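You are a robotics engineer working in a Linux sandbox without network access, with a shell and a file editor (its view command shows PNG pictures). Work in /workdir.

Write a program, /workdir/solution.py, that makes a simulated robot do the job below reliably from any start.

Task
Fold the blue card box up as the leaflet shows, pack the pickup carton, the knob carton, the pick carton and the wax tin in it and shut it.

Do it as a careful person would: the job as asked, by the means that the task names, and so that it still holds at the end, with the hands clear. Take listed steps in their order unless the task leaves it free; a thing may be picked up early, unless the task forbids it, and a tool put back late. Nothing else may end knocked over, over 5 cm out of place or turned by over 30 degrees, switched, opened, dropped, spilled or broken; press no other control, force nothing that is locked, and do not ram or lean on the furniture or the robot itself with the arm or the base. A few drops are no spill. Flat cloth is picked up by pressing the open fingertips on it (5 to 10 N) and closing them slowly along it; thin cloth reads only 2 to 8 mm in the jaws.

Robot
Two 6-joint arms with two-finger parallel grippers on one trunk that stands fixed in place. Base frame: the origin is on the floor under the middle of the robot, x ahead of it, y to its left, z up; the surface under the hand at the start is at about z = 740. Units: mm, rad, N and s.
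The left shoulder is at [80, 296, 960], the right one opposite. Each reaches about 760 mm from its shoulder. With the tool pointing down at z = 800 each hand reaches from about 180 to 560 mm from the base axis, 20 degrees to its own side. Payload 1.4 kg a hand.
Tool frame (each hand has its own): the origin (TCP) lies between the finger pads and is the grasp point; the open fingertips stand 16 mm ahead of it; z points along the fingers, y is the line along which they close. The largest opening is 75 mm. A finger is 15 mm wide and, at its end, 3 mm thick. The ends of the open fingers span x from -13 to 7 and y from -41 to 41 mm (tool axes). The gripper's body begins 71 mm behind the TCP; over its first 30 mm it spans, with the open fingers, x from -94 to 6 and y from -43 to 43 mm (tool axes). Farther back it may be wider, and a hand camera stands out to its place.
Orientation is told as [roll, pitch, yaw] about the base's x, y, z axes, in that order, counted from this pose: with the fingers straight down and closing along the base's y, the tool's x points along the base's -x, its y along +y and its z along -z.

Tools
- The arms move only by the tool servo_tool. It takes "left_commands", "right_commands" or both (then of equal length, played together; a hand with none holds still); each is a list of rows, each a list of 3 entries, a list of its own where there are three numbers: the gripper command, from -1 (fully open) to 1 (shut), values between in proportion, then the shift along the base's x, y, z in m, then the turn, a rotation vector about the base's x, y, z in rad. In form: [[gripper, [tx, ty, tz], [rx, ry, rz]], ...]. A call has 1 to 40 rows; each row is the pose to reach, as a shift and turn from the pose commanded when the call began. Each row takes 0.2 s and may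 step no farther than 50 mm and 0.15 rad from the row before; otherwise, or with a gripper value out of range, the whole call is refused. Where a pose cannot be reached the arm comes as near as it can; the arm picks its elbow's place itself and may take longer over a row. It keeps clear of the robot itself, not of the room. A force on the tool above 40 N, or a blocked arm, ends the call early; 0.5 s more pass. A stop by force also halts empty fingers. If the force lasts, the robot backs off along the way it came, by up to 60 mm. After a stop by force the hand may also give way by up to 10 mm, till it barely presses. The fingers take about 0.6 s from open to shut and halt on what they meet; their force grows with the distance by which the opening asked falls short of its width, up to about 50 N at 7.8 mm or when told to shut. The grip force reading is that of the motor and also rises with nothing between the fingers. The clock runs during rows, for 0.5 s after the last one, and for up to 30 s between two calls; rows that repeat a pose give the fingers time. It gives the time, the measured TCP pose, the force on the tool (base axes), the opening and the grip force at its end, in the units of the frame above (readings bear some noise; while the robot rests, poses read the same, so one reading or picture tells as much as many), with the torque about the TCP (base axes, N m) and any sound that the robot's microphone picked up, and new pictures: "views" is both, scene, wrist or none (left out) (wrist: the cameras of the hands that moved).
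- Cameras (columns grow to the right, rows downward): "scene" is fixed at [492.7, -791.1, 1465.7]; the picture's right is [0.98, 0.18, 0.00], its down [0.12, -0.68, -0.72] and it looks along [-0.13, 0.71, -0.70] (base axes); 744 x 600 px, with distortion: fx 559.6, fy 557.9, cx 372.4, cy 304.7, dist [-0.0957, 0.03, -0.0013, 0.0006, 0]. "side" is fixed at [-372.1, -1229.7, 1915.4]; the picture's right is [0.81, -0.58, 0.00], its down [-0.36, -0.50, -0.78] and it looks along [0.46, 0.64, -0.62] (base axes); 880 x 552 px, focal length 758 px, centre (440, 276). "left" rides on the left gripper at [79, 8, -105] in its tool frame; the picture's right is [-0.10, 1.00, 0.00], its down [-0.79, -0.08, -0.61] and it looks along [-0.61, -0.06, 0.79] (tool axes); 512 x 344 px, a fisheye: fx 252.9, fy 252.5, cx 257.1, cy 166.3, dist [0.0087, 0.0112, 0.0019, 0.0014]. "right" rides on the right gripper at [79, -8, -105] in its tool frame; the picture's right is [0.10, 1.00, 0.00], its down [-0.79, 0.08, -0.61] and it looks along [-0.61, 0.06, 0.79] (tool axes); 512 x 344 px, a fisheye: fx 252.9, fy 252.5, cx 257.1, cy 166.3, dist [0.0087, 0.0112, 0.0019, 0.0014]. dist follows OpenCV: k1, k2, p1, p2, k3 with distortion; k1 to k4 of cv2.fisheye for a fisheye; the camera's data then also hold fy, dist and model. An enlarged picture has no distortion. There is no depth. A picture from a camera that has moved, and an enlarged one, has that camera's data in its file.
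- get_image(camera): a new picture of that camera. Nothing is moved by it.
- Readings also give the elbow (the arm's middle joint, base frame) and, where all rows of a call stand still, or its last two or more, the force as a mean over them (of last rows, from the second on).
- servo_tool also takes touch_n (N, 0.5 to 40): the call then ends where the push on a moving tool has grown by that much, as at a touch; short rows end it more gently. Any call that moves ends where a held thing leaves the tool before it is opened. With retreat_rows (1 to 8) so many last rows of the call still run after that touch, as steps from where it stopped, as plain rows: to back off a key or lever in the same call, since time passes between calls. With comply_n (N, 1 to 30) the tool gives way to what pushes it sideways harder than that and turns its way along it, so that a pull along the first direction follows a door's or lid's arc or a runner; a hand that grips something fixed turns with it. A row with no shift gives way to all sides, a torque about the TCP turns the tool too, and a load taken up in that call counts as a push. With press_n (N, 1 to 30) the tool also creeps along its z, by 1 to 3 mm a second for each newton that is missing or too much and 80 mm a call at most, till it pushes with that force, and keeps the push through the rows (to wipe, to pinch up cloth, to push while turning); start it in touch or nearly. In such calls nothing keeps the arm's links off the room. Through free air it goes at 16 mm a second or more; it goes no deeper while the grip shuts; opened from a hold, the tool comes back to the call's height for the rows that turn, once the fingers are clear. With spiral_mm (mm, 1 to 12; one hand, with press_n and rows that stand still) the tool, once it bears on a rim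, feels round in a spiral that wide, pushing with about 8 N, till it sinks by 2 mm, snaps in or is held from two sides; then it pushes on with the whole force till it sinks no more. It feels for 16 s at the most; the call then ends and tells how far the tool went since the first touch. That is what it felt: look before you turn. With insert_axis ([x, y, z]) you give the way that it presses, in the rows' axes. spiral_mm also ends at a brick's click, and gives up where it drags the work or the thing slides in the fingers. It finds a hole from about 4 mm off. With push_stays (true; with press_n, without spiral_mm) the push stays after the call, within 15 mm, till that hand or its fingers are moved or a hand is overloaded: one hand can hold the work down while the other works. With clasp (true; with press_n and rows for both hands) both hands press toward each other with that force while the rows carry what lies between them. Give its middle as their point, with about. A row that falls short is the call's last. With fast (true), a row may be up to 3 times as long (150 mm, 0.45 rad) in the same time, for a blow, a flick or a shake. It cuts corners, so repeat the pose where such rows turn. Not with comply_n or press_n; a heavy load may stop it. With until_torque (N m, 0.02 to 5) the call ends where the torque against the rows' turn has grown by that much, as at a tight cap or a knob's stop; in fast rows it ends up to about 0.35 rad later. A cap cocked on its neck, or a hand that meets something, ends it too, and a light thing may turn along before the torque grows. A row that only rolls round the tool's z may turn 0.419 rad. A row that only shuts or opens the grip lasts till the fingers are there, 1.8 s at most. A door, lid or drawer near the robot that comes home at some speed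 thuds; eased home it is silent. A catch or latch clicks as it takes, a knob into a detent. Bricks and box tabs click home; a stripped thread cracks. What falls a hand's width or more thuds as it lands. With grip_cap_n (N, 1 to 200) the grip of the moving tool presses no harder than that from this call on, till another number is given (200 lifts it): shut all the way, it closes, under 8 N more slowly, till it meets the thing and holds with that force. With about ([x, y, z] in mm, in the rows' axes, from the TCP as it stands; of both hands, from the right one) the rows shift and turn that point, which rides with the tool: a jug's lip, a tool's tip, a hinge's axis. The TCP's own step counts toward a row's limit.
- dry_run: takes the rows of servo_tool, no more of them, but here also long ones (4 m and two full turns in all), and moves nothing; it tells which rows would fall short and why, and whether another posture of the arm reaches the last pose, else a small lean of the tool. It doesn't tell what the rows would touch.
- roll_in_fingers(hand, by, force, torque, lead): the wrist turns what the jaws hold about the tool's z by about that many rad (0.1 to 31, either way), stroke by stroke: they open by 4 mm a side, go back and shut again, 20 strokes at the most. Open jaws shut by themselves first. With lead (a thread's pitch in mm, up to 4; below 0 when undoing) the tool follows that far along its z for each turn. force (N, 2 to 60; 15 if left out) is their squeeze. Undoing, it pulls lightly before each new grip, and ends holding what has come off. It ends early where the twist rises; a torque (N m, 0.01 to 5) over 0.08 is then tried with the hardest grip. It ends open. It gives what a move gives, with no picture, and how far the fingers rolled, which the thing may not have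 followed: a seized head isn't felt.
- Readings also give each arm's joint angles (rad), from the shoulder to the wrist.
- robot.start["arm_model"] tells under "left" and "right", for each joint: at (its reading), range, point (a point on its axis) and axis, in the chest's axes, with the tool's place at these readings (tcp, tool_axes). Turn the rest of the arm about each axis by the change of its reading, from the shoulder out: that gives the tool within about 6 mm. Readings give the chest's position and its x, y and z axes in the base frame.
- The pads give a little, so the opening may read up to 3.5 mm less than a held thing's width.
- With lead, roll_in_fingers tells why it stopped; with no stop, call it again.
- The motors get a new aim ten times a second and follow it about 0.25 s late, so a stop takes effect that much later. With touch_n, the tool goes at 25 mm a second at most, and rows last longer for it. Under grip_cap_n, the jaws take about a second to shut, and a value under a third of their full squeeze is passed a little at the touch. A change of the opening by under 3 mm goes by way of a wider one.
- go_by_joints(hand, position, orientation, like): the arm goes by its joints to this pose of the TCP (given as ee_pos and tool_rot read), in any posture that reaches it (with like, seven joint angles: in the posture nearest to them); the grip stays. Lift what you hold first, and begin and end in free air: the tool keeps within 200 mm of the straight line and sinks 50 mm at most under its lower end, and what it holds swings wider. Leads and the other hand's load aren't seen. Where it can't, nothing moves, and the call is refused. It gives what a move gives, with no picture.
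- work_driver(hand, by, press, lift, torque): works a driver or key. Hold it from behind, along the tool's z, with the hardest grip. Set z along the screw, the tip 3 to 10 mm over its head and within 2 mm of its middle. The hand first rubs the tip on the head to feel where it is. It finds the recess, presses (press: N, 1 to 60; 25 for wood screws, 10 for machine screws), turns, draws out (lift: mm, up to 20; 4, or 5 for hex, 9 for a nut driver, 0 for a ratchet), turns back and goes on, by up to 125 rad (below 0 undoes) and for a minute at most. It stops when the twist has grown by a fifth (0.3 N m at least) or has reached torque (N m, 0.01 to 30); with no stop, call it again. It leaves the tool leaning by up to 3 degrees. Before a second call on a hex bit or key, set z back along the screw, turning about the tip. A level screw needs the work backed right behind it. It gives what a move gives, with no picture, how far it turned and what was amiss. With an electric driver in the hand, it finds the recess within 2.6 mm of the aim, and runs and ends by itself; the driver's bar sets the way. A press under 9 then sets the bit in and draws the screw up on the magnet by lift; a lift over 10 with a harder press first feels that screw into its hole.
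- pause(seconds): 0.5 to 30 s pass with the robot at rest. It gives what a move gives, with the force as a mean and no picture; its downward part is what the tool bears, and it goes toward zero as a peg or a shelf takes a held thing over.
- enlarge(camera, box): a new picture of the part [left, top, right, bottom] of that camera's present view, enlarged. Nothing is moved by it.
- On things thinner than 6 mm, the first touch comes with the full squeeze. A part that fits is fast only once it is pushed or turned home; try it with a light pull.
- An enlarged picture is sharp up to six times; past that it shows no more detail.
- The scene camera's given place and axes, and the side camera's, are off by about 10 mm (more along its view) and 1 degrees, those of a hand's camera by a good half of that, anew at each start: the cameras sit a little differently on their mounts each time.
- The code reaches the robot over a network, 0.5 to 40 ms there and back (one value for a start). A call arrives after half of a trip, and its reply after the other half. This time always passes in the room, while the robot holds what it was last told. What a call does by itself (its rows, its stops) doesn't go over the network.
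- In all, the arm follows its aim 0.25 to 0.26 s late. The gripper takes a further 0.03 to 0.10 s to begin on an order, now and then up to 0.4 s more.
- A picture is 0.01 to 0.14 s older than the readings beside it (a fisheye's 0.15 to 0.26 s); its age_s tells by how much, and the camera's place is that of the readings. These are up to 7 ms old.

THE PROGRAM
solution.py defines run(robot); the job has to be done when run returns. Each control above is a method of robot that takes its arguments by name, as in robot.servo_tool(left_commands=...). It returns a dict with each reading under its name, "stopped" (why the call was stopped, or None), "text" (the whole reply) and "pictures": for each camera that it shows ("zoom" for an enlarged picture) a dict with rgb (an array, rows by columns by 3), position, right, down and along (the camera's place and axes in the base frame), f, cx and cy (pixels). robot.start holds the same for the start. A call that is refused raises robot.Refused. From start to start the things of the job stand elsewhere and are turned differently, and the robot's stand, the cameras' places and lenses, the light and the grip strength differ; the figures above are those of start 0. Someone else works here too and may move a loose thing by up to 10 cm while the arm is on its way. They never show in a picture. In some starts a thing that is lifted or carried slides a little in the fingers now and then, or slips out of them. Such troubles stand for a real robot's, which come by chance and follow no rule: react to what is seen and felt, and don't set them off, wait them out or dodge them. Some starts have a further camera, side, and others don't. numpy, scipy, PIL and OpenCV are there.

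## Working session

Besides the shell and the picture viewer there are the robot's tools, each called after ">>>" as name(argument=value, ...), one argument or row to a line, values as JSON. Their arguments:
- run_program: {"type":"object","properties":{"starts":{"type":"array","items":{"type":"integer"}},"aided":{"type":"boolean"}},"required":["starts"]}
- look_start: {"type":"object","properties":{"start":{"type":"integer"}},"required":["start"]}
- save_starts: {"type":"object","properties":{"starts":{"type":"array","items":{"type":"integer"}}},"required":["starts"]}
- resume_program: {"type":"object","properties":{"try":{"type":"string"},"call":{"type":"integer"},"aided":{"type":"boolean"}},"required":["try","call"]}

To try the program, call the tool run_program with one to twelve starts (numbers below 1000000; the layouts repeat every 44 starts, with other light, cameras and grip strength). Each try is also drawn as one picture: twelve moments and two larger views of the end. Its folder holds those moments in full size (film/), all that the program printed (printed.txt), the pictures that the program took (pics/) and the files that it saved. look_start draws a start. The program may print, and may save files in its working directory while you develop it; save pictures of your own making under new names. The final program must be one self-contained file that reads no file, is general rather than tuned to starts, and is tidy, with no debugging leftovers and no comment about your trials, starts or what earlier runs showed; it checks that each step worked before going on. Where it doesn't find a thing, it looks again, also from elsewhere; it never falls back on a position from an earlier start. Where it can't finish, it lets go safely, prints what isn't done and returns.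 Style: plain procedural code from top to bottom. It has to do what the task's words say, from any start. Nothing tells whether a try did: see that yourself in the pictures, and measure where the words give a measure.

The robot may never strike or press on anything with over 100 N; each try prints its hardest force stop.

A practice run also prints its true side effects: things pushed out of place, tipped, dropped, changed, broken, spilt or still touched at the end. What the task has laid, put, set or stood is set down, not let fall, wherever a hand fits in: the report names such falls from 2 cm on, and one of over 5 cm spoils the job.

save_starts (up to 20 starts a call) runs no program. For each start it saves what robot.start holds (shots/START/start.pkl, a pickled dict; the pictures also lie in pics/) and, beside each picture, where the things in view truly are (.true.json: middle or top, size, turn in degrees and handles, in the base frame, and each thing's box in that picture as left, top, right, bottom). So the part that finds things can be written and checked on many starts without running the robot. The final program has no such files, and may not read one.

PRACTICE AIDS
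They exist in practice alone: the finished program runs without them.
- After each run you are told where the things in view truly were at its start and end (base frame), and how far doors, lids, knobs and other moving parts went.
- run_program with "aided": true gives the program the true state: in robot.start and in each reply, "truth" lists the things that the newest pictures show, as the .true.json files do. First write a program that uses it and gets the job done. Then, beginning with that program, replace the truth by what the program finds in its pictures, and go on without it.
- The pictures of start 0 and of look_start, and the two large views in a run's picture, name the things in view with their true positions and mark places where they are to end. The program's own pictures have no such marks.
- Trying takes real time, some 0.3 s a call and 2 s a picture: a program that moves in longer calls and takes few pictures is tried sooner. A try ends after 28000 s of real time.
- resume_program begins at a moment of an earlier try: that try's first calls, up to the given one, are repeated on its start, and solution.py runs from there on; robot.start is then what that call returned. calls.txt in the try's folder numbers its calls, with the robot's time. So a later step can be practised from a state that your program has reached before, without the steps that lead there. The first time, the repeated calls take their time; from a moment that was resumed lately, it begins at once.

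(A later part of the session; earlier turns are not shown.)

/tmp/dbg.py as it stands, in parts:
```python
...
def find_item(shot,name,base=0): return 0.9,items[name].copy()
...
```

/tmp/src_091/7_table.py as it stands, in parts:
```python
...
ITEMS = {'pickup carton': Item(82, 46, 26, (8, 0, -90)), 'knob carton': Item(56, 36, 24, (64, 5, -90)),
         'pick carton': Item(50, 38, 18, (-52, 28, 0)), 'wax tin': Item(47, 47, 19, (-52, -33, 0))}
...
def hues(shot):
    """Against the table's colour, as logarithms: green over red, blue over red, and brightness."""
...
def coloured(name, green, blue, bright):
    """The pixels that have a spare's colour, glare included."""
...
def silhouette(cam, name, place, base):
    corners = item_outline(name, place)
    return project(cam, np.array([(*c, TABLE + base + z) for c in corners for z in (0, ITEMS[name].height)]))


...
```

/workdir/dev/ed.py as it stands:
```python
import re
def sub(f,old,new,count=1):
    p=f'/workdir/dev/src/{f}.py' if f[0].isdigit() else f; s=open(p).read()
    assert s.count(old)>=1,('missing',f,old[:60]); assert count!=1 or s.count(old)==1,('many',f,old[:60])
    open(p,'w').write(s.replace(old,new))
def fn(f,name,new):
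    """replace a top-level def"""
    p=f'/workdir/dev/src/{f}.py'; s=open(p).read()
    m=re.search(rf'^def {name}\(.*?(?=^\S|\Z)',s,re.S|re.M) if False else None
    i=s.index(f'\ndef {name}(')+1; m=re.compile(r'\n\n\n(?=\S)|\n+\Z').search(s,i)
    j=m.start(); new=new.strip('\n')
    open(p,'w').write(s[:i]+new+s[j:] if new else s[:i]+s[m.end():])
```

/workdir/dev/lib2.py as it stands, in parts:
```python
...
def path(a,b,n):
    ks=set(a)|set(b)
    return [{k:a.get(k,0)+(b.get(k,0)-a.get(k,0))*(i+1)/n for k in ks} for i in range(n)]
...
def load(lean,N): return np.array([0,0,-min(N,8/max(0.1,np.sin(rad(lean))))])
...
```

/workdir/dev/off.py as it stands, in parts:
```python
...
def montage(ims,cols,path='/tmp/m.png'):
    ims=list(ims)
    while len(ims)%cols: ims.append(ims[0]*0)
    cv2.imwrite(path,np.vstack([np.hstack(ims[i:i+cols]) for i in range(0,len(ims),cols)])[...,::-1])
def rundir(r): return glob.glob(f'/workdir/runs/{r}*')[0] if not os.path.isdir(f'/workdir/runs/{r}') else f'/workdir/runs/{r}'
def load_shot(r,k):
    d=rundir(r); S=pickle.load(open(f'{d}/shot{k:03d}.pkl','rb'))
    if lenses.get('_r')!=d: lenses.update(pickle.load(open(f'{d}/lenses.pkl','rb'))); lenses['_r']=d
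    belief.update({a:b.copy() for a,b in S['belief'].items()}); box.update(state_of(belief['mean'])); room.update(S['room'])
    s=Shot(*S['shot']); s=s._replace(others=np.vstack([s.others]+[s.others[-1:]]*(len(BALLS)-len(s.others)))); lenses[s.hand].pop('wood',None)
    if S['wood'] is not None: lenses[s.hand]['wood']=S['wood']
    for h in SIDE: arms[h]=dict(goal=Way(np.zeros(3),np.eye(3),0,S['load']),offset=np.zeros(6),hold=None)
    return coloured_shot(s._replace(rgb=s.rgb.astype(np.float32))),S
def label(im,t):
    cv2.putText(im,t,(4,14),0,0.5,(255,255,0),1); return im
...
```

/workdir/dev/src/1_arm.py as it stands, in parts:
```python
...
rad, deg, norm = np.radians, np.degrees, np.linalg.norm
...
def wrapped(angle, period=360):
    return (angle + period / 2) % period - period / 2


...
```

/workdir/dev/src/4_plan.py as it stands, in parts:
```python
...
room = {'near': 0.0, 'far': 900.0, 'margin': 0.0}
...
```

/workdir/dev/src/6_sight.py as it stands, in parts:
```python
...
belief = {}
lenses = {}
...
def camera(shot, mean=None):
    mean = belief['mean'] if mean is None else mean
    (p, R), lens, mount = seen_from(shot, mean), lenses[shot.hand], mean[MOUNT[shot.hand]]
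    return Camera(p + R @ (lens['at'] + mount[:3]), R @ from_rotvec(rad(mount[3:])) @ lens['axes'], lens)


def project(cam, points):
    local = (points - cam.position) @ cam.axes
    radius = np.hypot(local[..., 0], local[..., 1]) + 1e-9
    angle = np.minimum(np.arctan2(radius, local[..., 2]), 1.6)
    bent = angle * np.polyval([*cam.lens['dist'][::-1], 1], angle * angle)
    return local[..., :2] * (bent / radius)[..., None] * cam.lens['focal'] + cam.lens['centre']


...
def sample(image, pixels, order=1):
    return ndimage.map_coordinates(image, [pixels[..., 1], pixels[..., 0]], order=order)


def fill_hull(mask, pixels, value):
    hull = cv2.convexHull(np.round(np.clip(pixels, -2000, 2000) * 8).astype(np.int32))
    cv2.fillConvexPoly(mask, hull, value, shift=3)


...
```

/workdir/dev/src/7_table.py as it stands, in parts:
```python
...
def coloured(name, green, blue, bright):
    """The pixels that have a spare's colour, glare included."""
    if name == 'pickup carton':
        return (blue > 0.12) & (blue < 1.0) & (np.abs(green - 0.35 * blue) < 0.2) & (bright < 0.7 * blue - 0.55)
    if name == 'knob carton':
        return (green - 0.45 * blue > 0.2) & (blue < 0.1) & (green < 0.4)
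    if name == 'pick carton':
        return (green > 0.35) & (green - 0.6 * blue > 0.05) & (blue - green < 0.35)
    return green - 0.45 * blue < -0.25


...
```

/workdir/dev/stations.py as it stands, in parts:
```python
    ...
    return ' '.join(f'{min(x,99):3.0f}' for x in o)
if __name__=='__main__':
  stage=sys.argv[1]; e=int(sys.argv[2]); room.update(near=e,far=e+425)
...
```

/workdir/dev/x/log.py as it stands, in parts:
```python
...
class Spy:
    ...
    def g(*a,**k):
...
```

```bash
cd /workdir/dev; cat src/6_sight.py
```

```text
# ---------------------------------------------------------------- seeing the box
# One Gaussian belief holds the box's state and, for each arm, its joints' lasting offsets,
# their further offsets in the present posture, and its camera's offset on its mount.

STATE_KEYS = ['x', 'y', 'turn'] + FOLDS
OFFSETS, POSTURE, MOUNT = ({hand: len(STATE_KEYS) + 18 * i + 6 * k + np.arange(6) for i, hand in enumerate(SIDE)}
                           for k in range(3))
belief = {}
lenses = {}
# A picture: the arm's joints and opening, the other arm's balls, whether the hand carries a spare, the
# pixels that no arm covers, the colours, their blueness (1 on the card, 0 or less elsewhere) and its contrast.
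Shot = namedtuple('Shot', 'hand q gap others laden seen rgb blue contrast', defaults=[None] * 5)
Camera = namedtuple('Camera', 'position axes lens')
Edges = namedtuple('Edges', 'points pixels normals panel weight')


def start_belief(start):
    spread = np.r_[200, 200, 40, np.full(len(FOLDS), 0.3), np.tile(np.r_[[1.2] * 3, [2.2] * 3, [0.3] * 6, [7] * 3, [0.6] * 3], 2)]
    belief.update(mean=np.r_[400, -130, np.zeros(len(spread) - 2)], cov=np.diag(spread ** 2))
    box.update(state_of(belief['mean']))
    for hand in SIDE:
        picture, tool = start['pictures'][hand], measured(hand)
        axes = np.array([picture[k] for k in ('right', 'down', 'along')]).T
        focal, centre = np.array([picture['f'], picture['fy']]), np.array([picture['cx'], picture['cy']])
        flat = (np.moveaxis(np.indices(picture['rgb'].shape[:2])[::-1], 0, -1) - centre) / focal
        bent = angle = norm(flat, axis=-1, keepdims=True) + 1e-9
        for _ in range(4):
            angle = bent / np.polyval([*picture['dist'][::-1], 1], angle * angle)
        lenses[hand] = dict(at=(picture['position'] - tool.p) @ tool.R, dist=picture['dist'], focal=focal,
                            centre=centre, axes=Rotation.from_matrix(tool.R.T @ axes).as_matrix(),
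                            rays=np.concatenate([flat / bent * np.sin(angle), np.cos(angle)], -1),
                            circle=(bent[..., 0] < 1.09).astype(np.uint8))


def state_of(mean):
    return dict(zip(STATE_KEYS, map(float, mean)))


def redraw(index, value, spread):
    belief['mean'][index] = value
    belief['cov'][index] = belief['cov'][:, index] = 0
    belief['cov'][index, index] = np.square(spread)


def expect(spread, values):
    """Sets what a move should have made of some of the box's state."""
    for key, value in values.items():
        redraw(STATE_KEYS.index(key), value, spread / 2 if key == 'turn' else spread)
    box.update(values)


def expect_slide(spread):
    """A touch may have shifted the box, and its raised panels a little."""
    loose = [3 + i for i, name in enumerate(FOLDS) if box[name] > 4 and doubt(name) < 2 and name not in locked]
    belief['cov'][[0, 1, 2], [0, 1, 2]] += np.square([spread, spread, spread / 2.5])
    belief['cov'][loose, loose] += 1.5 ** 2


def doubt(key):
    index = STATE_KEYS.index(key)
    return np.sqrt(belief['cov'][index, index])


def seen_from(shot, mean=None):
    """The tool's true pose at a shot."""
    mean = belief['mean'] if mean is None else mean
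    return forward(shot.hand, shot.q + rad(mean[OFFSETS[shot.hand]] + mean[POSTURE[shot.hand]]))


def camera(shot, mean=None):
    mean = belief['mean'] if mean is None else mean
    (p, R), lens, mount = seen_from(shot, mean), lenses[shot.hand], mean[MOUNT[shot.hand]]
    return Camera(p + R @ (lens['at'] + mount[:3]), R @ from_rotvec(rad(mount[3:])) @ lens['axes'], lens)


def project(cam, points):
    local = (points - cam.position) @ cam.axes
    radius = np.hypot(local[..., 0], local[..., 1]) + 1e-9
    angle = np.minimum(np.arctan2(radius, local[..., 2]), 1.6)
    bent = angle * np.polyval([*cam.lens['dist'][::-1], 1], angle * angle)
    return local[..., :2] * (bent / radius)[..., None] * cam.lens['focal'] + cam.lens['centre']


def on_plane(cam, height):
    """For each pixel, the x and y at which its ray is this high over the table."""
    rays = cam.lens['rays'] @ cam.axes.T
    return cam.position[:2] + rays[..., :2] * (TABLE + height - cam.position[2]) / np.minimum(rays[..., 2:], -0.01)


def sample(image, pixels, order=1):
    return ndimage.map_coordinates(image, [pixels[..., 1], pixels[..., 0]], order=order)


def fill_hull(mask, pixels, value):
    hull = cv2.convexHull(np.round(np.clip(pixels, -2000, 2000) * 8).astype(np.int32))
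    cv2.fillConvexPoly(mask, hull, value, shift=3)


def masked(shot):
    """The shot with the pixels marked that the robot does not cover."""
    cam = camera(shot)
    mask = cam.lens['circle'].copy()
    if cam.position[2] > PLATE[1, 2]:
        mask[on_plane(cam, PLATE[1, 2] - TABLE)[..., 0] < PLATE[1, 0] + 8] = 0
    p, R = seen_from(shot)
    parts = [[(x, f * (shot.gap / 2 + y), TIP[2] - d) for d in (0, 40, 78) for x in (8, -13 - 0.84 * d)
              for y in (0, 3.5 + 0.26 * d)] for f in (-1, 1)]
    parts.append(list(product((-94, -40, 8), (-62, 0, 62), (-95, -58))))
    if shot.laden:
        parts.append(list(product((-48, 40), (-25, 25), (-12, 22))))
    for part in parts:
        fill_hull(mask, project(cam, p + np.array(part) @ R.T), 0)
    ring = np.array([(cos(a), sin(a), 0) for a in range(0, 360, 45)]) @ cam.axes.T
    for group in ([0, 1, 2], [2, 3, 4], [3, 4, 5, 6], [3, 7, 8], [8, 9], [9, 10, 11], list(range(12, len(BALLS)))):
        if ((shot.others[group] - cam.position) @ cam.axes[:, 2]).min() > 5:
            hull = shot.others[group, None] + (RADII[group, None, None] + 5) * ring
            fill_hull(mask, project(cam, hull).reshape(-1, 2), 0)
    return shot._replace(seen=cv2.erode(mask, np.ones((9, 9), np.uint8), borderValue=0))


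def coloured_shot(shot):
    rgb = shot.rgb
    blue = (rgb[..., 2] - rgb[..., 0]) / (rgb.sum(-1) + 40)
    card = blue[blue > 0.1]
    return masked(shot._replace(blue=blue / (np.median(card) if len(card) > 500 else 0.25),
                                contrast=rgb[..., 2] - 0.8 * rgb[..., 0]))


def make_shot(hand, picture):
    return coloured_shot(Shot(hand, joints_at(hand, measured(hand)), opening(hand), balls_of(OTHER[hand]), carrying(hand),
                              None, cv2.GaussianBlur(picture['rgb'].astype(np.float32), (0, 0), 0.7)))


def take_shot(hand):
    send(hand, [arms[hand]['aim']], views='wrist')
    pictures = now['pictures'] if hand in now['pictures'] else link['robot'].get_image(camera=hand)['pictures']
    return make_shot(hand, pictures[hand])


def rim_samples(name, spacing=6.0):
    """Points round a panel: u, v, the outward direction, and whether the card is cut there."""
    corners, rows = PANELS[name].outline, []
    hinges = [other for other in FOLDS if name in (other, PANELS[other].parent)]
    for a, b in zip(corners, np.roll(corners, -1, 0)):
        length = norm(b - a)
        along = (b - a) / length
        cut = all(np.abs((np.array([a, b]) - PANELS[other].hinge) @ PANELS[other].outward).max() > 0.1 for other in hinges)
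        rows += [(*(a + along * s), along[1], -along[0], cut) for s in np.arange(4, length - 3, spacing)]
    return np.array([row for row in rows if row[1] < 191 or abs(abs(row[0]) - 50) > 18])  # not at the tabs


RIMS = {name: rim_samples(name) for name in PANELS}


def first_hit(frames, origin, rays):
    """How far along each ray, in ray lengths, it first meets the card."""
    nearest = np.full(len(rays), np.inf)
    for name, (R, t) in frames.items():
        normals = BOUNDS[name][0] @ R.T
        rates = normals @ rays.T + 1e-12
        s = (BOUNDS[name][1] - normals @ (origin - t))[:, None] / rates
        enters, leaves = np.where(rates < 0, s, 0).max(0), np.where(rates > 0, s, np.inf).min(0)
        nearest = np.where(enters < leaves, np.minimum(nearest, enters), nearest)
    return nearest


def edges_in_view(shot, mean, names=PANELS):
    """The places at which the picture should show blue card ending against something else."""
    cam, state = camera(shot, mean), state_of(mean)
    frames = {name: frame(state, name) for name in PANELS}
    parts = []
    for index, (name, (R, t)) in enumerate(frames.items()):
        if name in names:
            rim, face = RIMS[name], R[:, 2] * np.sign((cam.position - t) @ R[:, 2])
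            parts.append(np.c_[rim[:, :2] @ R[:, :2].T + t + HALF_CARD * face, rim[:, 2:4] @ R[:, :2].T,
                               np.tile(face, (len(rim), 1)), rim[:, 4], np.full(len(rim), index)])
    parts = np.vstack(parts)
    parts = parts[sample(shot.seen, project(cam, parts[:, :3]), 0) > 0]
    points, outward, face, cut = parts[:, :3], parts[:, 3:6], parts[:, 6:9], parts[:, 9] > 0
    rays, along = points - cam.position, np.cross(face, outward)
    pixel = norm(rays, axis=1) / cam.lens['focal'][0]
    aside = np.cross(along, rays)
    aside *= (np.sign((aside * outward).sum(1)) / (norm(aside, axis=1) + 1e-9))[:, None]
    brown = -2 * HALF_CARD * (face * aside).sum(1) * cut > 2.2 * pixel  # then both borders of the cut may show
    bare = np.isinf(first_hit(frames, cam.position, rays + 3 * pixel[:, None] * aside))
    index = np.r_[np.flatnonzero(bare | brown), np.flatnonzero(brown)]
    points = np.vstack([points[bare | brown], (points - 2 * HALF_CARD * face)[brown]])
    aside = np.vstack([aside[bare | brown], -aside[brown]])
    card = first_hit(frames, cam.position, points - cam.position - 2.5 * pixel[index, None] * aside)
    keep = (np.isfinite(card) & ((card - 1) * norm(rays[index], axis=1) > -2 - 3 * pixel[index])
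            & (norm(np.cross(along, rays), axis=1) > 70 * pixel)[index])
    points, aside, index = points[keep], aside[keep], index[keep]
    pixels = project(cam, points)
    normals = (project(cam, points + along[index]) - pixels)[:, ::-1] * [1, -1]
    normals *= (np.sign((normals * (project(cam, points + aside) - pixels)).sum(1)) / norm(normals, axis=1))[:, None]
    return Edges(points, pixels, normals, parts[index, 10].astype(int), np.where(cut[index], 1.0, 0.4))


def find_edges(shot, edges, reach):
    """How far along its normal each edge lies in the picture; NaN where there is none."""
    s = np.arange(-reach.max() - 3, reach.max() + 3.1, 0.5)
    lines = edges.pixels[:, None] + edges.normals[:, None] * s[:, None]
    blue, contrast, seen = sample(shot.blue, lines), sample(shot.contrast, lines), sample(shot.seen, lines, 0)
    drop = contrast[:, 3:-7] - contrast[:, 7:-3]
    inside, outside = blue[:, 1:-11], blue[:, 10:-2]
    left, peak, right, s = drop[:, :-2], drop[:, 1:-1], drop[:, 2:], s[6:-6]
    good = ((peak >= left) & (peak > right) & (peak > 5) & (inside > 0.4) & (inside - outside > 0.3)
            & (seen[:, 10:-2] > 0) & (np.abs(s) <= reach[:, None]))
    rating = good * np.minimum(inside - outside, 1) * np.exp(-0.7 * (s / reach[:, None]) ** 2)
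    i, k = np.arange(len(rating)), rating.argmax(1)
    bend = np.minimum(left[i, k] - 2 * peak[i, k] + right[i, k], -1e-6)
    return np.where(good[i, k], s[k] + np.clip(0.25 * (left[i, k] - right[i, k]) / bend, -0.5, 0.5), np.nan)


def edge_slopes(shot, mean, edges):
    """How each edge moves along its normal, in pixels, with each number of the belief."""
    hand, cam, state, points = shot.hand, camera(shot, mean), state_of(mean), edges.points
    gradient = np.stack([((project(cam, points + 0.5 * e) - edges.pixels) * edges.normals).sum(1) / 0.5
                         for e in np.eye(3)], 1)

    def about(axis, pivot):
        return rad((np.cross(points - pivot, gradient) * axis).sum(1))
    slopes = np.zeros((len(points), len(mean)))
    slopes[:, :2] = gradient[:, :2]
    slopes[:, 2] = about(UP, frame(state)[1])
    for i, name in enumerate(FOLDS):
        pivot, axes = hinge(state, name)
        moved = [list(PANELS).index(other) for other in carried_by([name])]
        slopes[:, 3 + i] = about(axes[:, 0], pivot) * np.isin(edges.panel, moved)
    q = shot.q + rad(mean[OFFSETS[hand]] + mean[POSTURE[hand]])
    slopes[:, OFFSETS[hand]] = slopes[:, POSTURE[hand]] = -np.stack([about(*j) for j in zip(*joint_axes(hand, q))], 1)
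    R = forward(hand, q)[1]
    slopes[:, MOUNT[hand]] = -np.c_[gradient @ R, np.stack([about(axis, cam.position) for axis in R.T], 1)]
    return slopes


def fit(shot, mean, prior, spread, names=PANELS, widest=24.0):
    """Fits a belief (prior, spread) to the named panels' edges. Gives its mean and covariance."""
    mean, cov, stiffness = mean.copy(), spread, np.linalg.inv(spread)
    for widest in np.maximum(widest * 0.62 ** np.arange(8), 2.5):
        edges = edges_in_view(shot, mean, names)
        if len(edges.points) < 8:
            break
        slopes = edge_slopes(shot, mean, edges)
        reach = np.clip(3 * np.sqrt(((slopes @ spread) * slopes).sum(1)), 2.5, widest)
        off = find_edges(shot, edges, reach)
        found = np.isfinite(off)
        slopes, off, scale, change = slopes[found], off[found], np.maximum(reach[found] / 3, 0.8), np.zeros(len(mean))
        for _ in range(4):
            weight = edges.weight[found] / (1 + ((off - slopes @ change) / scale) ** 2) / np.maximum(scale, 1.5) ** 2
            cov = np.linalg.inv(stiffness + slopes.T * weight @ slopes)
            change = cov @ (slopes.T @ (weight * off) + stiffness @ (prior - mean))
        mean += change
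    return mean, (cov + cov.T) / 2


def agreement(shot, mean, names=PANELS, within=1.8):
    """For each edge that should be in view: its panel, its weight, and whether it is there."""
    edges = edges_in_view(shot, mean, names)
    if not len(edges.points):
        return edges.panel, edges.weight, np.zeros(0, bool)
    return edges.panel, edges.weight, np.isfinite(find_edges(shot, edges, np.full(len(edges.points), within)))


def drawn(shot, mean, names):
    """The pixels that these panels should cover."""
    cam, state, mask = camera(shot, mean), state_of(mean), np.zeros_like(shot.seen)
    for name in names:
        corners = outline(state, name)
        rim = np.linspace(corners, np.roll(corners, -1, 0), 8, axis=1).reshape(-1, 3)
        cv2.fillPoly(mask, [np.round(8 * project(cam, rim)).astype(np.int32)], 1, shift=3)
    return mask


def fit_fold(shot, mean, prior, cov, name, names):
    """Seeks a doubtful fold among all its angles and fits the named panels with it."""
    index, moved = STATE_KEYS.index(name), [other for other in carried_by([name]) if other in names]
    evidence = (np.clip(4 * shot.blue, 0, 2) - 1) * shot.seen / 150
    beside = evidence * (1 - drawn(shot, mean, set(PANELS) - set(carried_by([name]))))

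    def turned(angle):
        return np.r_[mean[:index], angle, mean[index + 1:]]

    def rating(trial, among, within):
        _, weight, there = agreement(shot, trial, among, within)
        surprise = np.log1p(((trial[index] - prior[index]) / doubt(name)) ** 2)
        return (weight * (there - 0.4)).sum() + np.clip(beside[drawn(shot, trial, moved) > 0].sum(), -15, 15) - 2 * surprise
    angles = np.arange(-51 if 'ear' in name else 0, 136 if name == 'inner' else 121, 3.0)
    ratings = np.convolve([rating(turned(angle), moved, 3.5) for angle in angles], [0.25, 0.5, 0.25], 'same')
    peaks = np.flatnonzero(ratings == ndimage.maximum_filter1d(ratings, 5))
    narrow = cov.copy()
    narrow[index, index] = 5 ** 2
    trials = [fit(shot, turned(angle), np.r_[prior[:index], angle, prior[index + 1:]], narrow, names, 12)[0]
              for angle in (prior[index], *angles[peaks[np.argsort(-ratings[peaks])[:2]]])]
    return max(trials, key=lambda trial: rating(trial, names, 1.8))


def search_box(shot, mean, span, turns):
    """The box's place, within a span of the believed one, that best covers the picture's blue."""
    cam, state = camera(shot, mean), state_of(mean)
    frames = {name: frame(state, name) for name in PANELS}
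    R, t = frames['floor']
    card, around = [], []
    for name, (Q, s) in frames.items():
        rim = RIMS[name][::6]
        card.append((rim[:, :2] - 6 * rim[:, 2:4]) @ Q[:, :2].T + s)
        around.append((rim[:, :2] + 12 * rim[:, 2:4]) @ Q[:, :2].T + s)
    card, around = np.vstack(card), np.vstack(around)
    around = around[np.isinf(first_hit(frames, cam.position, around - cam.position))]
    local = (np.vstack([card, around]) - t) @ R
    signs = np.r_[np.ones(len(card)), -np.ones(len(around)) * len(card) / len(around)]
    evidence = cv2.GaussianBlur((2 * np.clip(2 * shot.blue, 0, 1) - 1) * shot.seen, (0, 0), 2.5)
    signs_on_blue, best = np.maximum(evidence, 0) + 0.35 * np.minimum(evidence, 0), mean[:3]
    for span, turns, count in ((span, turns, 21), (span / 7, turns / 7, 7)):
        shifts = np.array([(*best[:2] + d, t[2]) for d in product(np.linspace(-span, span, count), repeat=2)])
        turns = best[2] + np.linspace(-turns, turns, count)
        ratings = np.array([sample(signs_on_blue, project(cam, shifts[:, None] + local @ spin(2, rad(turn)).T), 0) @ signs
                            for turn in turns])
        i, k = np.unravel_index(ratings.argmax(), ratings.shape)
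        best = np.r_[shifts[k, :2], turns[i]]
    return best


def quality(shot, mean):
    _, weight, there = agreement(shot, mean)
    return (weight * there).sum() / (weight.sum() + 8)


def find_again(shot, prior, names):
    """Seeks a box that isn't where it should be. Gives the fit, its prior and added doubt."""
    start, cov = prior.copy(), belief['cov']
    start[:3] = search_box(shot, prior, *((220, 60) if doubt('x') > 50 else (120, 35)))
    mean = fit(shot, start, prior, cov, names)[0]
    if doubt('x') < 50 and quality(shot, mean) > 0.7 and (mean - prior) @ np.linalg.solve(cov, mean - prior) < 40:
        return mean, prior, cov  # it was the arm that was off
    cov = cov + np.diag(np.r_[30, 30, 10, np.zeros(len(prior) - 3)] ** 2)
    return fit(shot, start, start, cov, names)[0], start, cov


def study(shot):
    """Brings the belief up to date with a picture. Tells whether the picture bore it out."""
    redraw(POSTURE[shot.hand], 0, 0.3 + 0.06 * norm(goal(shot.hand).load[:3]))
    prior, cov = belief['mean'].copy(), belief['cov'].copy()
    loose = [name for name in FOLDS if doubt(name) > 6]
    firm = [name for name in PANELS if name not in carried_by(loose)]
    mean = prior if doubt('x') > 50 else fit(shot, prior, prior, cov, firm)[0]
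    _, weight, there = agreement(shot, mean, firm)
    if doubt('x') > 50 or (weight * there).sum() < 0.7 * weight.sum():
        other = find_again(shot, prior, firm)
        if quality(shot, other[0]) > quality(shot, mean) + 0.08:
            mean, prior, cov = other
    for count, name in enumerate(loose):
        mean = fit_fold(shot, mean, prior, cov, name, [other for other in PANELS if other not in carried_by(loose[count + 1:])])
        prior[STATE_KEYS.index(name)] = mean[STATE_KEYS.index(name)]
    mean, cov = fit(shot, mean, prior, cov, widest=4.0)
    panel, weight, there = agreement(shot, mean)
    if weight.sum() < 12 or (weight * there).sum() < 0.6 * weight.sum():
        _, weight, near = agreement(shot, belief['mean'], within=5)
        return weight.sum() < 15 or weight.sum() < 60 and (weight * near).sum() > 0.7 * weight.sum()  # too little in view to tell
    before = {name: (box[name], doubt(name)) for name in loose}
    belief.update(mean=mean, cov=cov)
    box.update(state_of(mean))
    for name, (angle, spread) in before.items():  # a fold that was hardly seen stays as doubtful as it was
        own = there[np.isin(panel, [list(PANELS).index(other) for other in carried_by([name]) if other == name or other not in loose])]
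        if own.sum() < max(6, 0.5 * len(own)) or doubt(name) > 5:
            expect(spread, {name: angle})
    return True


def fingertips_in(shot, expected):
    """The pixels of the open fingers' dark tips, or None where the background is dark too."""
    bright = shot.rgb.max(-1)
    dark = np.clip((0.75 - bright / np.percentile(bright, 75)) / 0.4, 0, 1)
    labels = ndimage.label(dark > 0.5)[0]
    gripper = labels == np.bincount(labels[-40:, 150:360].ravel(), minlength=2)[1:].argmax() + 1
    found = []
    for column, row in np.round(expected).astype(int):
        window = np.s_[row - 45:row + 55, column - 45:column + 45]
        part = dark[window] * ndimage.binary_dilation(gripper[window], iterations=2)
        widths = part.sum(1)
        top = np.argmax(widths > 2.5)
        if not 0 < top < 90 or widths[top + 8] > 18:
            return None
        middle = (part[top:top + 2] * np.arange(90)).sum() / widths[top:top + 2].sum()
        found += [column - 45 + middle, row - 45 + np.interp(2.5, widths[top - 1:top + 1], [top - 1, top])]
    return found


def calibrate_mount(shots):
    """Takes the camera's place on its hand from where it shows the open fingertips."""
    index, mean = MOUNT[shots[0].hand], belief['mean']
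    p, R = seen_from(shots[0])
    tips = p + np.array([(6.5, -39, 16), (6.5, 39, 16)]) @ R.T

    def pixels(change):
        trial = mean.copy()
        trial[index] += change
        return project(camera(shots[0], trial), tips).ravel()
    found = [pair for pair in (fingertips_in(shot, pixels(0).reshape(2, 2)) for shot in shots) if pair]
    if not found:
        return
    cov = belief['cov'][np.ix_(index, index)]
    for _ in range(4):
        slopes = np.array([(pixels(0.01 * e) - pixels(0)) / 0.01 for e in np.eye(6)]).T
        gain = cov @ slopes.T @ np.linalg.inv(slopes @ cov @ slopes.T + 0.6 ** 2 * np.eye(4))
        mean[index] = gain @ (np.median(found, 0) - pixels(0) + slopes @ mean[index])
    belief['cov'][np.ix_(index, index)] = cov - gain @ slopes @ cov
```

```bash
cd /workdir/dev; cat > /tmp/a.py <<'E'
exec(open('/workdir/dev/off.py').read())
r='092_start3'; ims=[]
for n in (14,18,20,21,22,24):
    s,S=load_shot(r,n); belief['mean']=S['after']
    hue=hues(s); m=coloured('pickup carton',*hue)
    rt,pl=find_item(s,'pickup carton')
    im=(255*(np.clip(s.rgb,0,255)/255)**.7).astype(np.uint8)
    c=project(camera(s),np.array([705,116,753.])).round().astype(int)
    x0,y0=np.clip(c[0]-60,0,392),np.clip(c[1]-50,0,244)
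    a=cv2.resize(im[y0:y0+100,x0:x0+120],None,fx=3,fy=3,interpolation=cv2.INTER_CUBIC)
    b=im.copy(); b[m]=(255,0,255); b[s.seen==0]//=2; b=cv2.resize(b[y0:y0+100,x0:x0+120],None,fx=3,fy=3,interpolation=cv2.INTER_NEAREST)
    h=cv2.convexHull(((silhouette(camera(s),'pickup carton',pl,0)-[x0,y0]+.5)*3).astype(np.int32)); cv2.polylines(b,[h],True,(0,255,0),1)
    ims+= [label(a,f'#{n} {rt:.2f}'),b]
    print(n,camera(s).position,rt,pl,room['far'],room['near'])
montage(ims,4)
E
python3 /tmp/a.py
```

```text
14 [ 307.    36.5 1032.1] 0.6659659491375881 [731.4 109.4  34.5] 572.6975246314405 280.0
18 [ 396.4  247.9 1031.8] 0.6733828207847296 [721.4  96.3  55.5] 572.6975246314405 280.0
20 [ 418.8  254.1 1031.3] 0.6570612444504833 [716.3 101.2  38.2] 572.6975246314405 280.0
21 [ 221.1   11.7 1027.7] 0.6527564149098846 [733.4 105.9  43.5] 572.6975246314405 280.0
22 [ 337.6  113.6 1029.9] 0.661965989216093 [728.3 105.7  30. ] 572.6975246314405 280.0
24 [ 416.9  424.6 1031.4] 0.4563085855163227 [710.  100.1  41.7] 572.6975246314405 280.0
```

View /tmp/m.png

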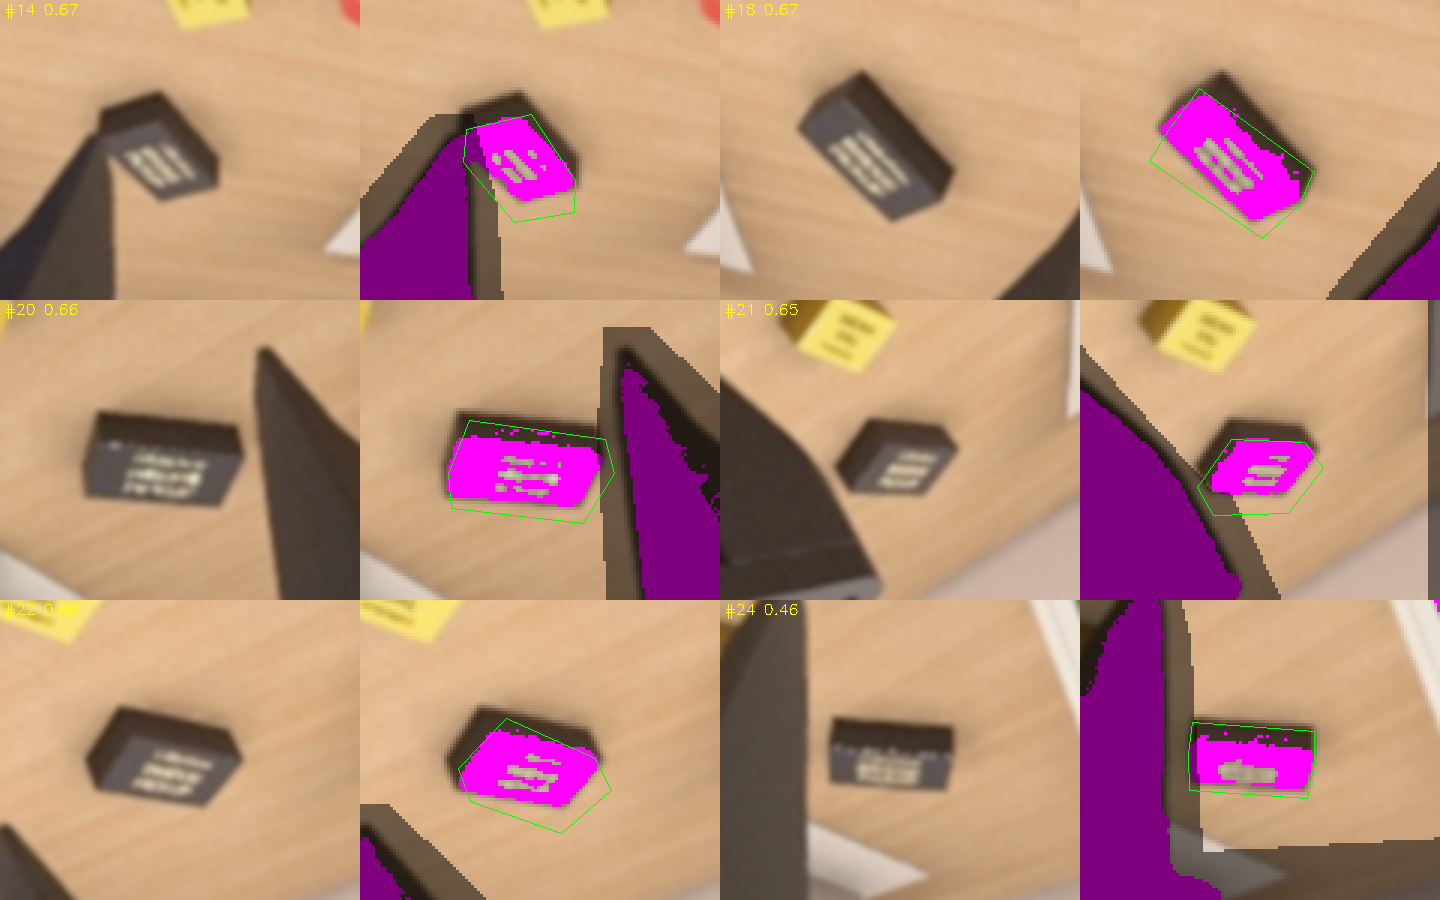

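```bash
cd /workdir/dev; cat > /tmp/a.py <<'E'
exec(open('/workdir/dev/off.py').read())
r='092_start3'
s,S=load_shot(r,20); belief['mean']=S['after']; hue=hues(s)
c=project(camera(s),np.array([705,116,753.])).round().astype(int)
np.set_printoptions(precision=2)
for dy in range(-24,20,2): print(dy,hue[:,c[1]+dy,c[0]-12],s.rgb[c[1]+dy,c[0]-12])
for d in sorted(glob.glob('/workdir/runs/0[89]*_start*')):
    n=len(glob.glob(d+'/shot*.pkl'))
    if n: print(os.path.basename(d),n,end='; ')
E
python3 /tmp/a.py
```

```text
-24 [0.02 0.02 0.14] [197. 149. 102.]
-22 [-0.   -0.01  0.1 ] [188. 139.  94.]
-20 [-0.01 -0.05  0.03] [176. 129.  84.]
-18 [-0.01 -0.02  0.02] [173. 127.  85.]
-16 [-0.01 -0.03 -0.04] [163. 119.  79.]
-14 [ 0.01  0.02 -0.15] [145. 108.  74.]
-12 [-0.04 -0.06 -0.76] [76. 53. 34.]
-10 [-0.09 -0.09 -1.53] [32. 20. 12.]
-8 [-0.02  0.11 -1.53] [32. 22. 16.]
-6 [-0.06  0.08 -1.46] [35. 23. 17.]
-4 [-0.01  0.09 -1.43] [36. 25. 18.]
-2 [ 0.1   0.35 -1.13] [51. 41. 36.]
0 [ 0.17  0.39 -0.72] [80. 70. 60.]
2 [ 0.2   0.38 -0.22] [135. 123. 101.]
4 [ 0.2   0.35 -0.43] [108.  98.  78.]
6 [ 0.27  0.46 -0.34] [119. 116.  97.]
8 [0.26 0.49 0.03] [175. 170. 147.]
10 [ 0.2   0.34 -0.48] [103.  94.  74.]
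12 [ 0.2   0.38 -0.21] [137. 125. 103.]
14 [ 0.15  0.32 -0.58] [93. 80. 65.]
16 [ 0.05  0.16 -0.64] [87. 67. 51.]
18 [0.04 0.11 0.01] [171. 132.  97.]
087_start0 46; 087_start10 38; 087_start5 26; 087_start7 43; 091_start0 100; 091_start10 99; 091_start5 101; 091_start7 24; 092_start0 39; 092_start10 92; 092_start3 24; 092_start7 56; 
```

```bash
cd /workdir/dev; cat > evitem.py <<'E'
exec(open('/workdir/dev/off.py').read())
import sys
def evaluate(names=tuple(ITEMS),runs=None,step=1):
    out=[]
    for d in sorted(glob.glob('/workdir/runs/0[89]*_start*')+glob.glob('/workdir/runs/1*_start*')):
        r=os.path.basename(d)
        if runs and not any(r.startswith(x) for x in runs): continue
        last={}
        for f in sorted(glob.glob(d+'/shot*.pkl'))[::step]:
            n=int(f[-7:-4]); s,S=load_shot(r,n); last.update(S['T'])
            if s.hand!='left' or n<7: continue
            belief['mean']=S['after']; cam=camera(s); off=S['after'][:2]-[last.get('x',0),last.get('y',0)]
            for name in names:
                if name not in last: continue
                t=last[name]; pl=np.r_[t[:2]+off,t[3]]
                px=silhouette(cam,name,pl,0); vis=sample(s.seen,px,0).mean()
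                if t[2]>760: continue
                rt,found=find_item(s,name)
                e=np.inf if found is None else norm(found[:2]-pl[:2])
                out.append((name,r,n,vis,norm(pl[:2]-cam.position[:2]),rt,e,0 if found is None or name=='wax tin' else wrapped(found[2]-pl[2],180)))
    return out
def report(out):
    for name in ITEMS:
        o=[x for x in out if x[0]==name]; v=[x for x in o if x[3]==1 and x[4]<520]
        if not o: continue
        rt=np.array([x[5] for x in v]); e=np.array([x[6] for x in v]); a=np.array([abs(x[7]) for x in v]); g=rt>0.7
        print(name,'in view',len(v),'rating pct5/25/50',np.percentile(rt,[5,25,50]).round(2).tolist(),'>.7: %.2f'%g.mean(),'err50/90/max',np.percentile(e[g],[50,90,100]),'turn',np.percentile(a[g],[50,90,100]))
        print('   low',[(x[1][:3]+x[1][9:],x[2],round(x[5],2)) for x in v if x[5]<0.7][:16])
        print('   false',[(x[1][:3]+x[1][9:],x[2],round(x[5],2),round(x[6])) for x in o if x[5]>0.6 and x[6]>22][:12])
if __name__=='__main__': report(evaluate())
E
time python3 evitem.py
```

```text
pickup carton in view 38 rating pct5/25/50 [0.21, 0.65, 0.7] >.7: 0.50 err50/90/max [11.  20.9 48.2] turn [ 2.4  6.5 12.5]
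   low [('0875', 19, 0.69), ('0877', 8, 0.69), ('0915', 8, 0.7), ('0915', 56, 0.66), ('0915', 99, 0.63), ('09210', 42, 0.6), ('09210', 54, 0.65), ('09210', 85, 0.69), ('09210', 87, 0.63), ('0923', 9, 0.63), ('0923', 18, 0.67), ('0923', 21, 0.65), ('0923', 22, 0.66), ('0927', 25, np.float64(0.22)), ('0927', 26, np.float64(0.65)), ('0927', 27, np.float64(0.15))]
   false [('0875', 9, 0.71, 23), ('0875', 26, 0.75, 30), ('0910', 95, 0.7, 92), ('0910', 96, 0.82, 50), ('0910', 100, 0.75, 48), ('09110', 9, 0.78, 478), ('09110', 58, 0.7, 24), ('0915', 8, 0.7, 23), ('0915', 99, 0.63, 74), ('09210', 9, 0.79, 479), ('09210', 54, 0.65, 27), ('09210', 71, 0.7, 694)]
knob carton in view 54 rating pct5/25/50 [0.0, 0.86, 0.9] >.7: 0.89 err50/90/max [  8.6  77.7 100.6] turn [ 1.9  5.3 13.3]
   low [('0875', 17, 0.0), ('0875', 21, 0.0), ('0875', 25, 0.0), ('0915', 13, np.float64(0.54)), ('0927', 25, 0.0), ('0927', 27, 0.51)]
   false [('0910', 95, 0.94, 89), ('0910', 96, 0.93, 43), ('0910', 97, 0.94, 58), ('0910', 98, 0.93, 77), ('0910', 99, 0.93, 86), ('0910', 100, 0.93, 42), ('0915', 96, 0.92, 80), ('0915', 98, 0.92, 81), ('0915', 101, 0.91, 101), ('0923', 23, 0.63, 544)]
pick carton in view 43 rating pct5/25/50 [0.78, 0.84, 0.86] >.7: 0.98 err50/90/max [  9.8  41.2 218.8] turn [ 2.2  9.2 12.5]
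   low [('0910', 99, 0.0)]
   false [('0910', 95, 0.87, 92), ('0910', 96, 0.86, 47), ('0910', 97, 0.87, 61), ('0910', 100, 0.86, 44), ('0915', 97, 0.81, 69), ('0915', 99, 0.84, 65), ('09210', 91, 0.91, 219)]
wax tin in view 28 rating pct5/25/50 [0.58, 0.79, 0.83] >.7: 0.93 err50/90/max [ 10.2  53.1 105.5] turn [0. 0. 0.]
   low [('0875', 26, 0.5), ('0923', 16, 0.0)]
   false [('0875', 8, 0.8, 23), ('0915', 96, 0.8, 86), ('0915', 97, 0.78, 63), ('0915', 98, 0.79, 84), ('0915', 99, 0.69, 60), ('0915', 101, 0.82, 105), ('0923', 13, 0.61, 22), ('0927', 31, 0.78, 22)]
real	0m35.939s
user	0m32.600s
sys	0m2.012s
```

```bash
cd /workdir/dev; cat > /tmp/e.py <<'E'
exec(open('/workdir/dev/ed.py').read())
sub('7_table',"""        return (blue > 0.12) & (blue < 1.0) & (np.abs(green - 0.35 * blue) < 0.2) & (bright < 0.7 * blue - 0.55)
""","""        dark = (bright < -1.05) & (blue > -0.3) | (blue > 0.12) & (bright < 0.7 * blue - 0.55)
        return dark & (blue < 1.0) & (np.abs(green - 0.35 * blue) < 0.2)
""")
E
python3 /tmp/e.py; cat > /tmp/a.py <<'E'
exec(open('/workdir/dev/evitem.py').read().split("if __name__")[0])
report(evaluate(['pickup carton']))
ims=[]
for r,n,name in (('091_start10',9,'pickup carton'),('092_start10',71,'pickup carton'),('092_start10',91,'pick carton'),('092_start7',25,'pickup carton'),('092_start7',27,'knob carton'),('087_start5',21,'knob carton')):
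    s,S=load_shot(r,n); belief['mean']=S['after']
    m=coloured(name,*hues(s)); rt,pl=find_item(s,name)
    b=(255*(np.clip(s.rgb,0,255)/255)**.7).astype(np.uint8); b[s.seen==0]//=2
    cs,_=cv2.findContours((m&(s.seen>0)).astype(np.uint8),cv2.RETR_LIST,cv2.CHAIN_APPROX_NONE); cv2.drawContours(b,cs,-1,(255,0,255),1)
    if pl is not None: cv2.polylines(b,[cv2.convexHull(silhouette(camera(s),name,pl,0).astype(np.int32))],True,(0,255,0),1)
    ims.append(label(b,f'{r} {n} {name} {rt:.2f}'))
montage(ims,3)
E
python3 /tmp/a.py
```

```text
pickup carton in view 38 rating pct5/25/50 [0.21, 0.87, 0.9] >.7: 0.89 err50/90/max [ 8.1 14.2 58.8] turn [ 2.5  6.6 11.2]
   low [('0927', 25, np.float64(0.22)), ('0927', 27, np.float64(0.15)), ('0927', 29, np.float64(0.16)), ('0927', 31, 0.49)]
   false [('0910', 95, 0.76, 91), ('0910', 96, 0.93, 43), ('0910', 100, 0.91, 40), ('09110', 9, 0.78, 478), ('0915', 99, 0.85, 59), ('09210', 9, 0.79, 479), ('09210', 71, 0.71, 701), ('0923', 8, 0.73, 457)]
```

View /tmp/m.png

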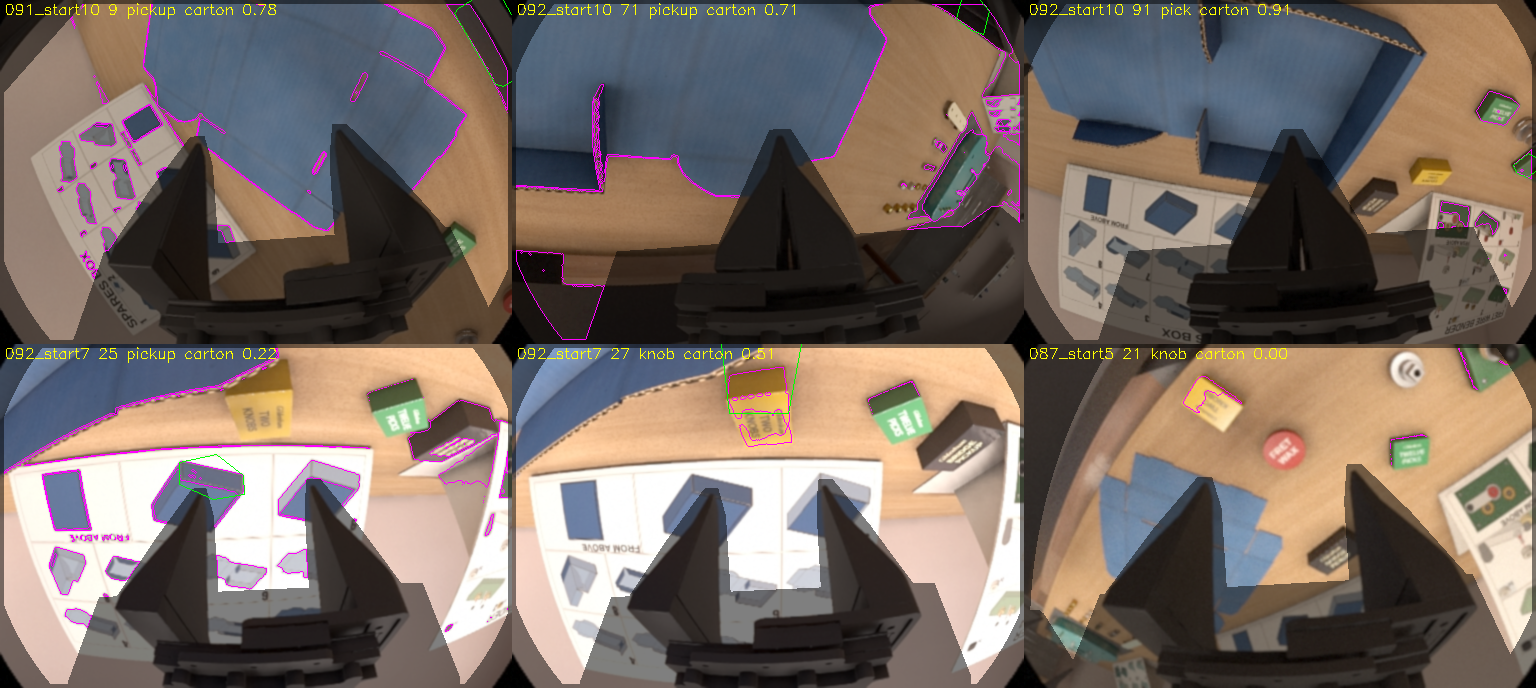

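```bash
cd /workdir/dev; cat > /tmp/a.py <<'E'
exec(open('/workdir/dev/evitem.py').read().split("if __name__")[0])
np.set_printoptions(precision=2)
ims=[]
for r,n,name in (('092_start7',25,'pickup carton'),('092_start7',29,'pickup carton'),('092_start7',31,'pickup carton'),('092_start7',25,'knob carton'),('087_start5',21,'knob carton'),('087_start5',17,'knob carton'),('091_start5',13,'knob carton'),('087_start5',26,'wax tin'),('092_start3',16,'wax tin')):
    last={}
    for k in range(1,n+1): last.update(pickle.load(open(rundir(r)+f'/shot{k:03d}.pkl','rb'))['T'])
    s,S=load_shot(r,n); belief['mean']=S['after']; hue=hues(s)
    t=last[name]; pl=np.r_[t[:2]+S['after'][:2]-[last['x'],last['y']],t[3]]
    px=silhouette(camera(s),name,pl,0); m=np.zeros_like(s.seen); fill_hull(m,px,1); m=cv2.erode(m,np.ones((9,9)))>0
    print(r,n,name,'g',np.percentile(hue[0][m],[10,50,90]),'b',np.percentile(hue[1][m],[10,50,90]),'br',np.percentile(hue[2][m],[10,50,90]),'g-.45b',np.percentile((hue[0]-.45*hue[1])[m],[10,50,90]),lenses['left']['wood'])
    c=px.mean(0).astype(int); x0,y0=np.clip(c[0]-60,0,392),np.clip(c[1]-50,0,244)
    b=(255*(np.clip(s.rgb,0,255)/255)**.7).astype(np.uint8)
    ims.append(label(cv2.resize(b[y0:y0+100,x0:x0+120],None,fx=2.5,fy=2.5,interpolation=cv2.INTER_CUBIC),f'{r[-6:]} {n}'))
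montage(ims,5)
E
python3 /tmp/a.py
```

```text
092_start7 25 pickup carton g [0.   0.05 0.17] b [0.12 0.22 0.44] br [-1.53 -1.29 -0.21] g-.45b [-0.07 -0.05  0.02] [-0.31 -0.67  5.4 ]
092_start7 29 pickup carton g [0.01 0.05 0.2 ] b [0.12 0.22 0.48] br [-1.47 -1.16 -0.13] g-.45b [-0.07 -0.04  0.03] [-0.32 -0.68  5.37]
092_start7 31 pickup carton g [-0.02  0.16  0.26] b [0.1  0.42 0.54] br [-1.7  -0.87  0.07] g-.45b [-0.07 -0.04  0.03] [-0.32 -0.68  5.48]
092_start7 25 knob carton g [-0.13  0.02  0.05] b [-0.94 -0.36 -0.01] br [-0.82 -0.14  0.11] g-.45b [0.04 0.19 0.29] [-0.31 -0.67  5.4 ]
087_start5 21 knob carton g [0.03 0.07 0.11] b [-0.66 -0.25  0.07] br [-0.02  0.18  0.23] g-.45b [0.08 0.18 0.33] [-0.32 -0.74  5.31]
087_start5 17 knob carton g [-0.13  0.03  0.05] b [-1.08 -0.86 -0.46] br [-0.7   0.05  0.18] g-.45b [0.24 0.38 0.49] [-0.32 -0.74  5.34]
091_start5 13 knob carton g [0.04 0.1  0.16] b [-0.38  0.01  0.3 ] br [-0.02  0.22  0.31] g-.45b [0.03 0.09 0.2 ] [-0.33 -0.75  5.22]
087_start5 26 wax tin g [-0.89 -0.5   0.07] b [-0.95 -0.36  0.39] br [-0.61  0.11  0.21] g-.45b [-0.54 -0.34 -0.11] [-0.32 -0.74  5.35]
092_start3 16 wax tin g [-0.85 -0.56 -0.04] b [-0.94 -0.47  0.29] br [-0.8  -0.23  0.13] g-.45b [-0.49 -0.34 -0.08] [-0.28 -0.65  5.42]
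```

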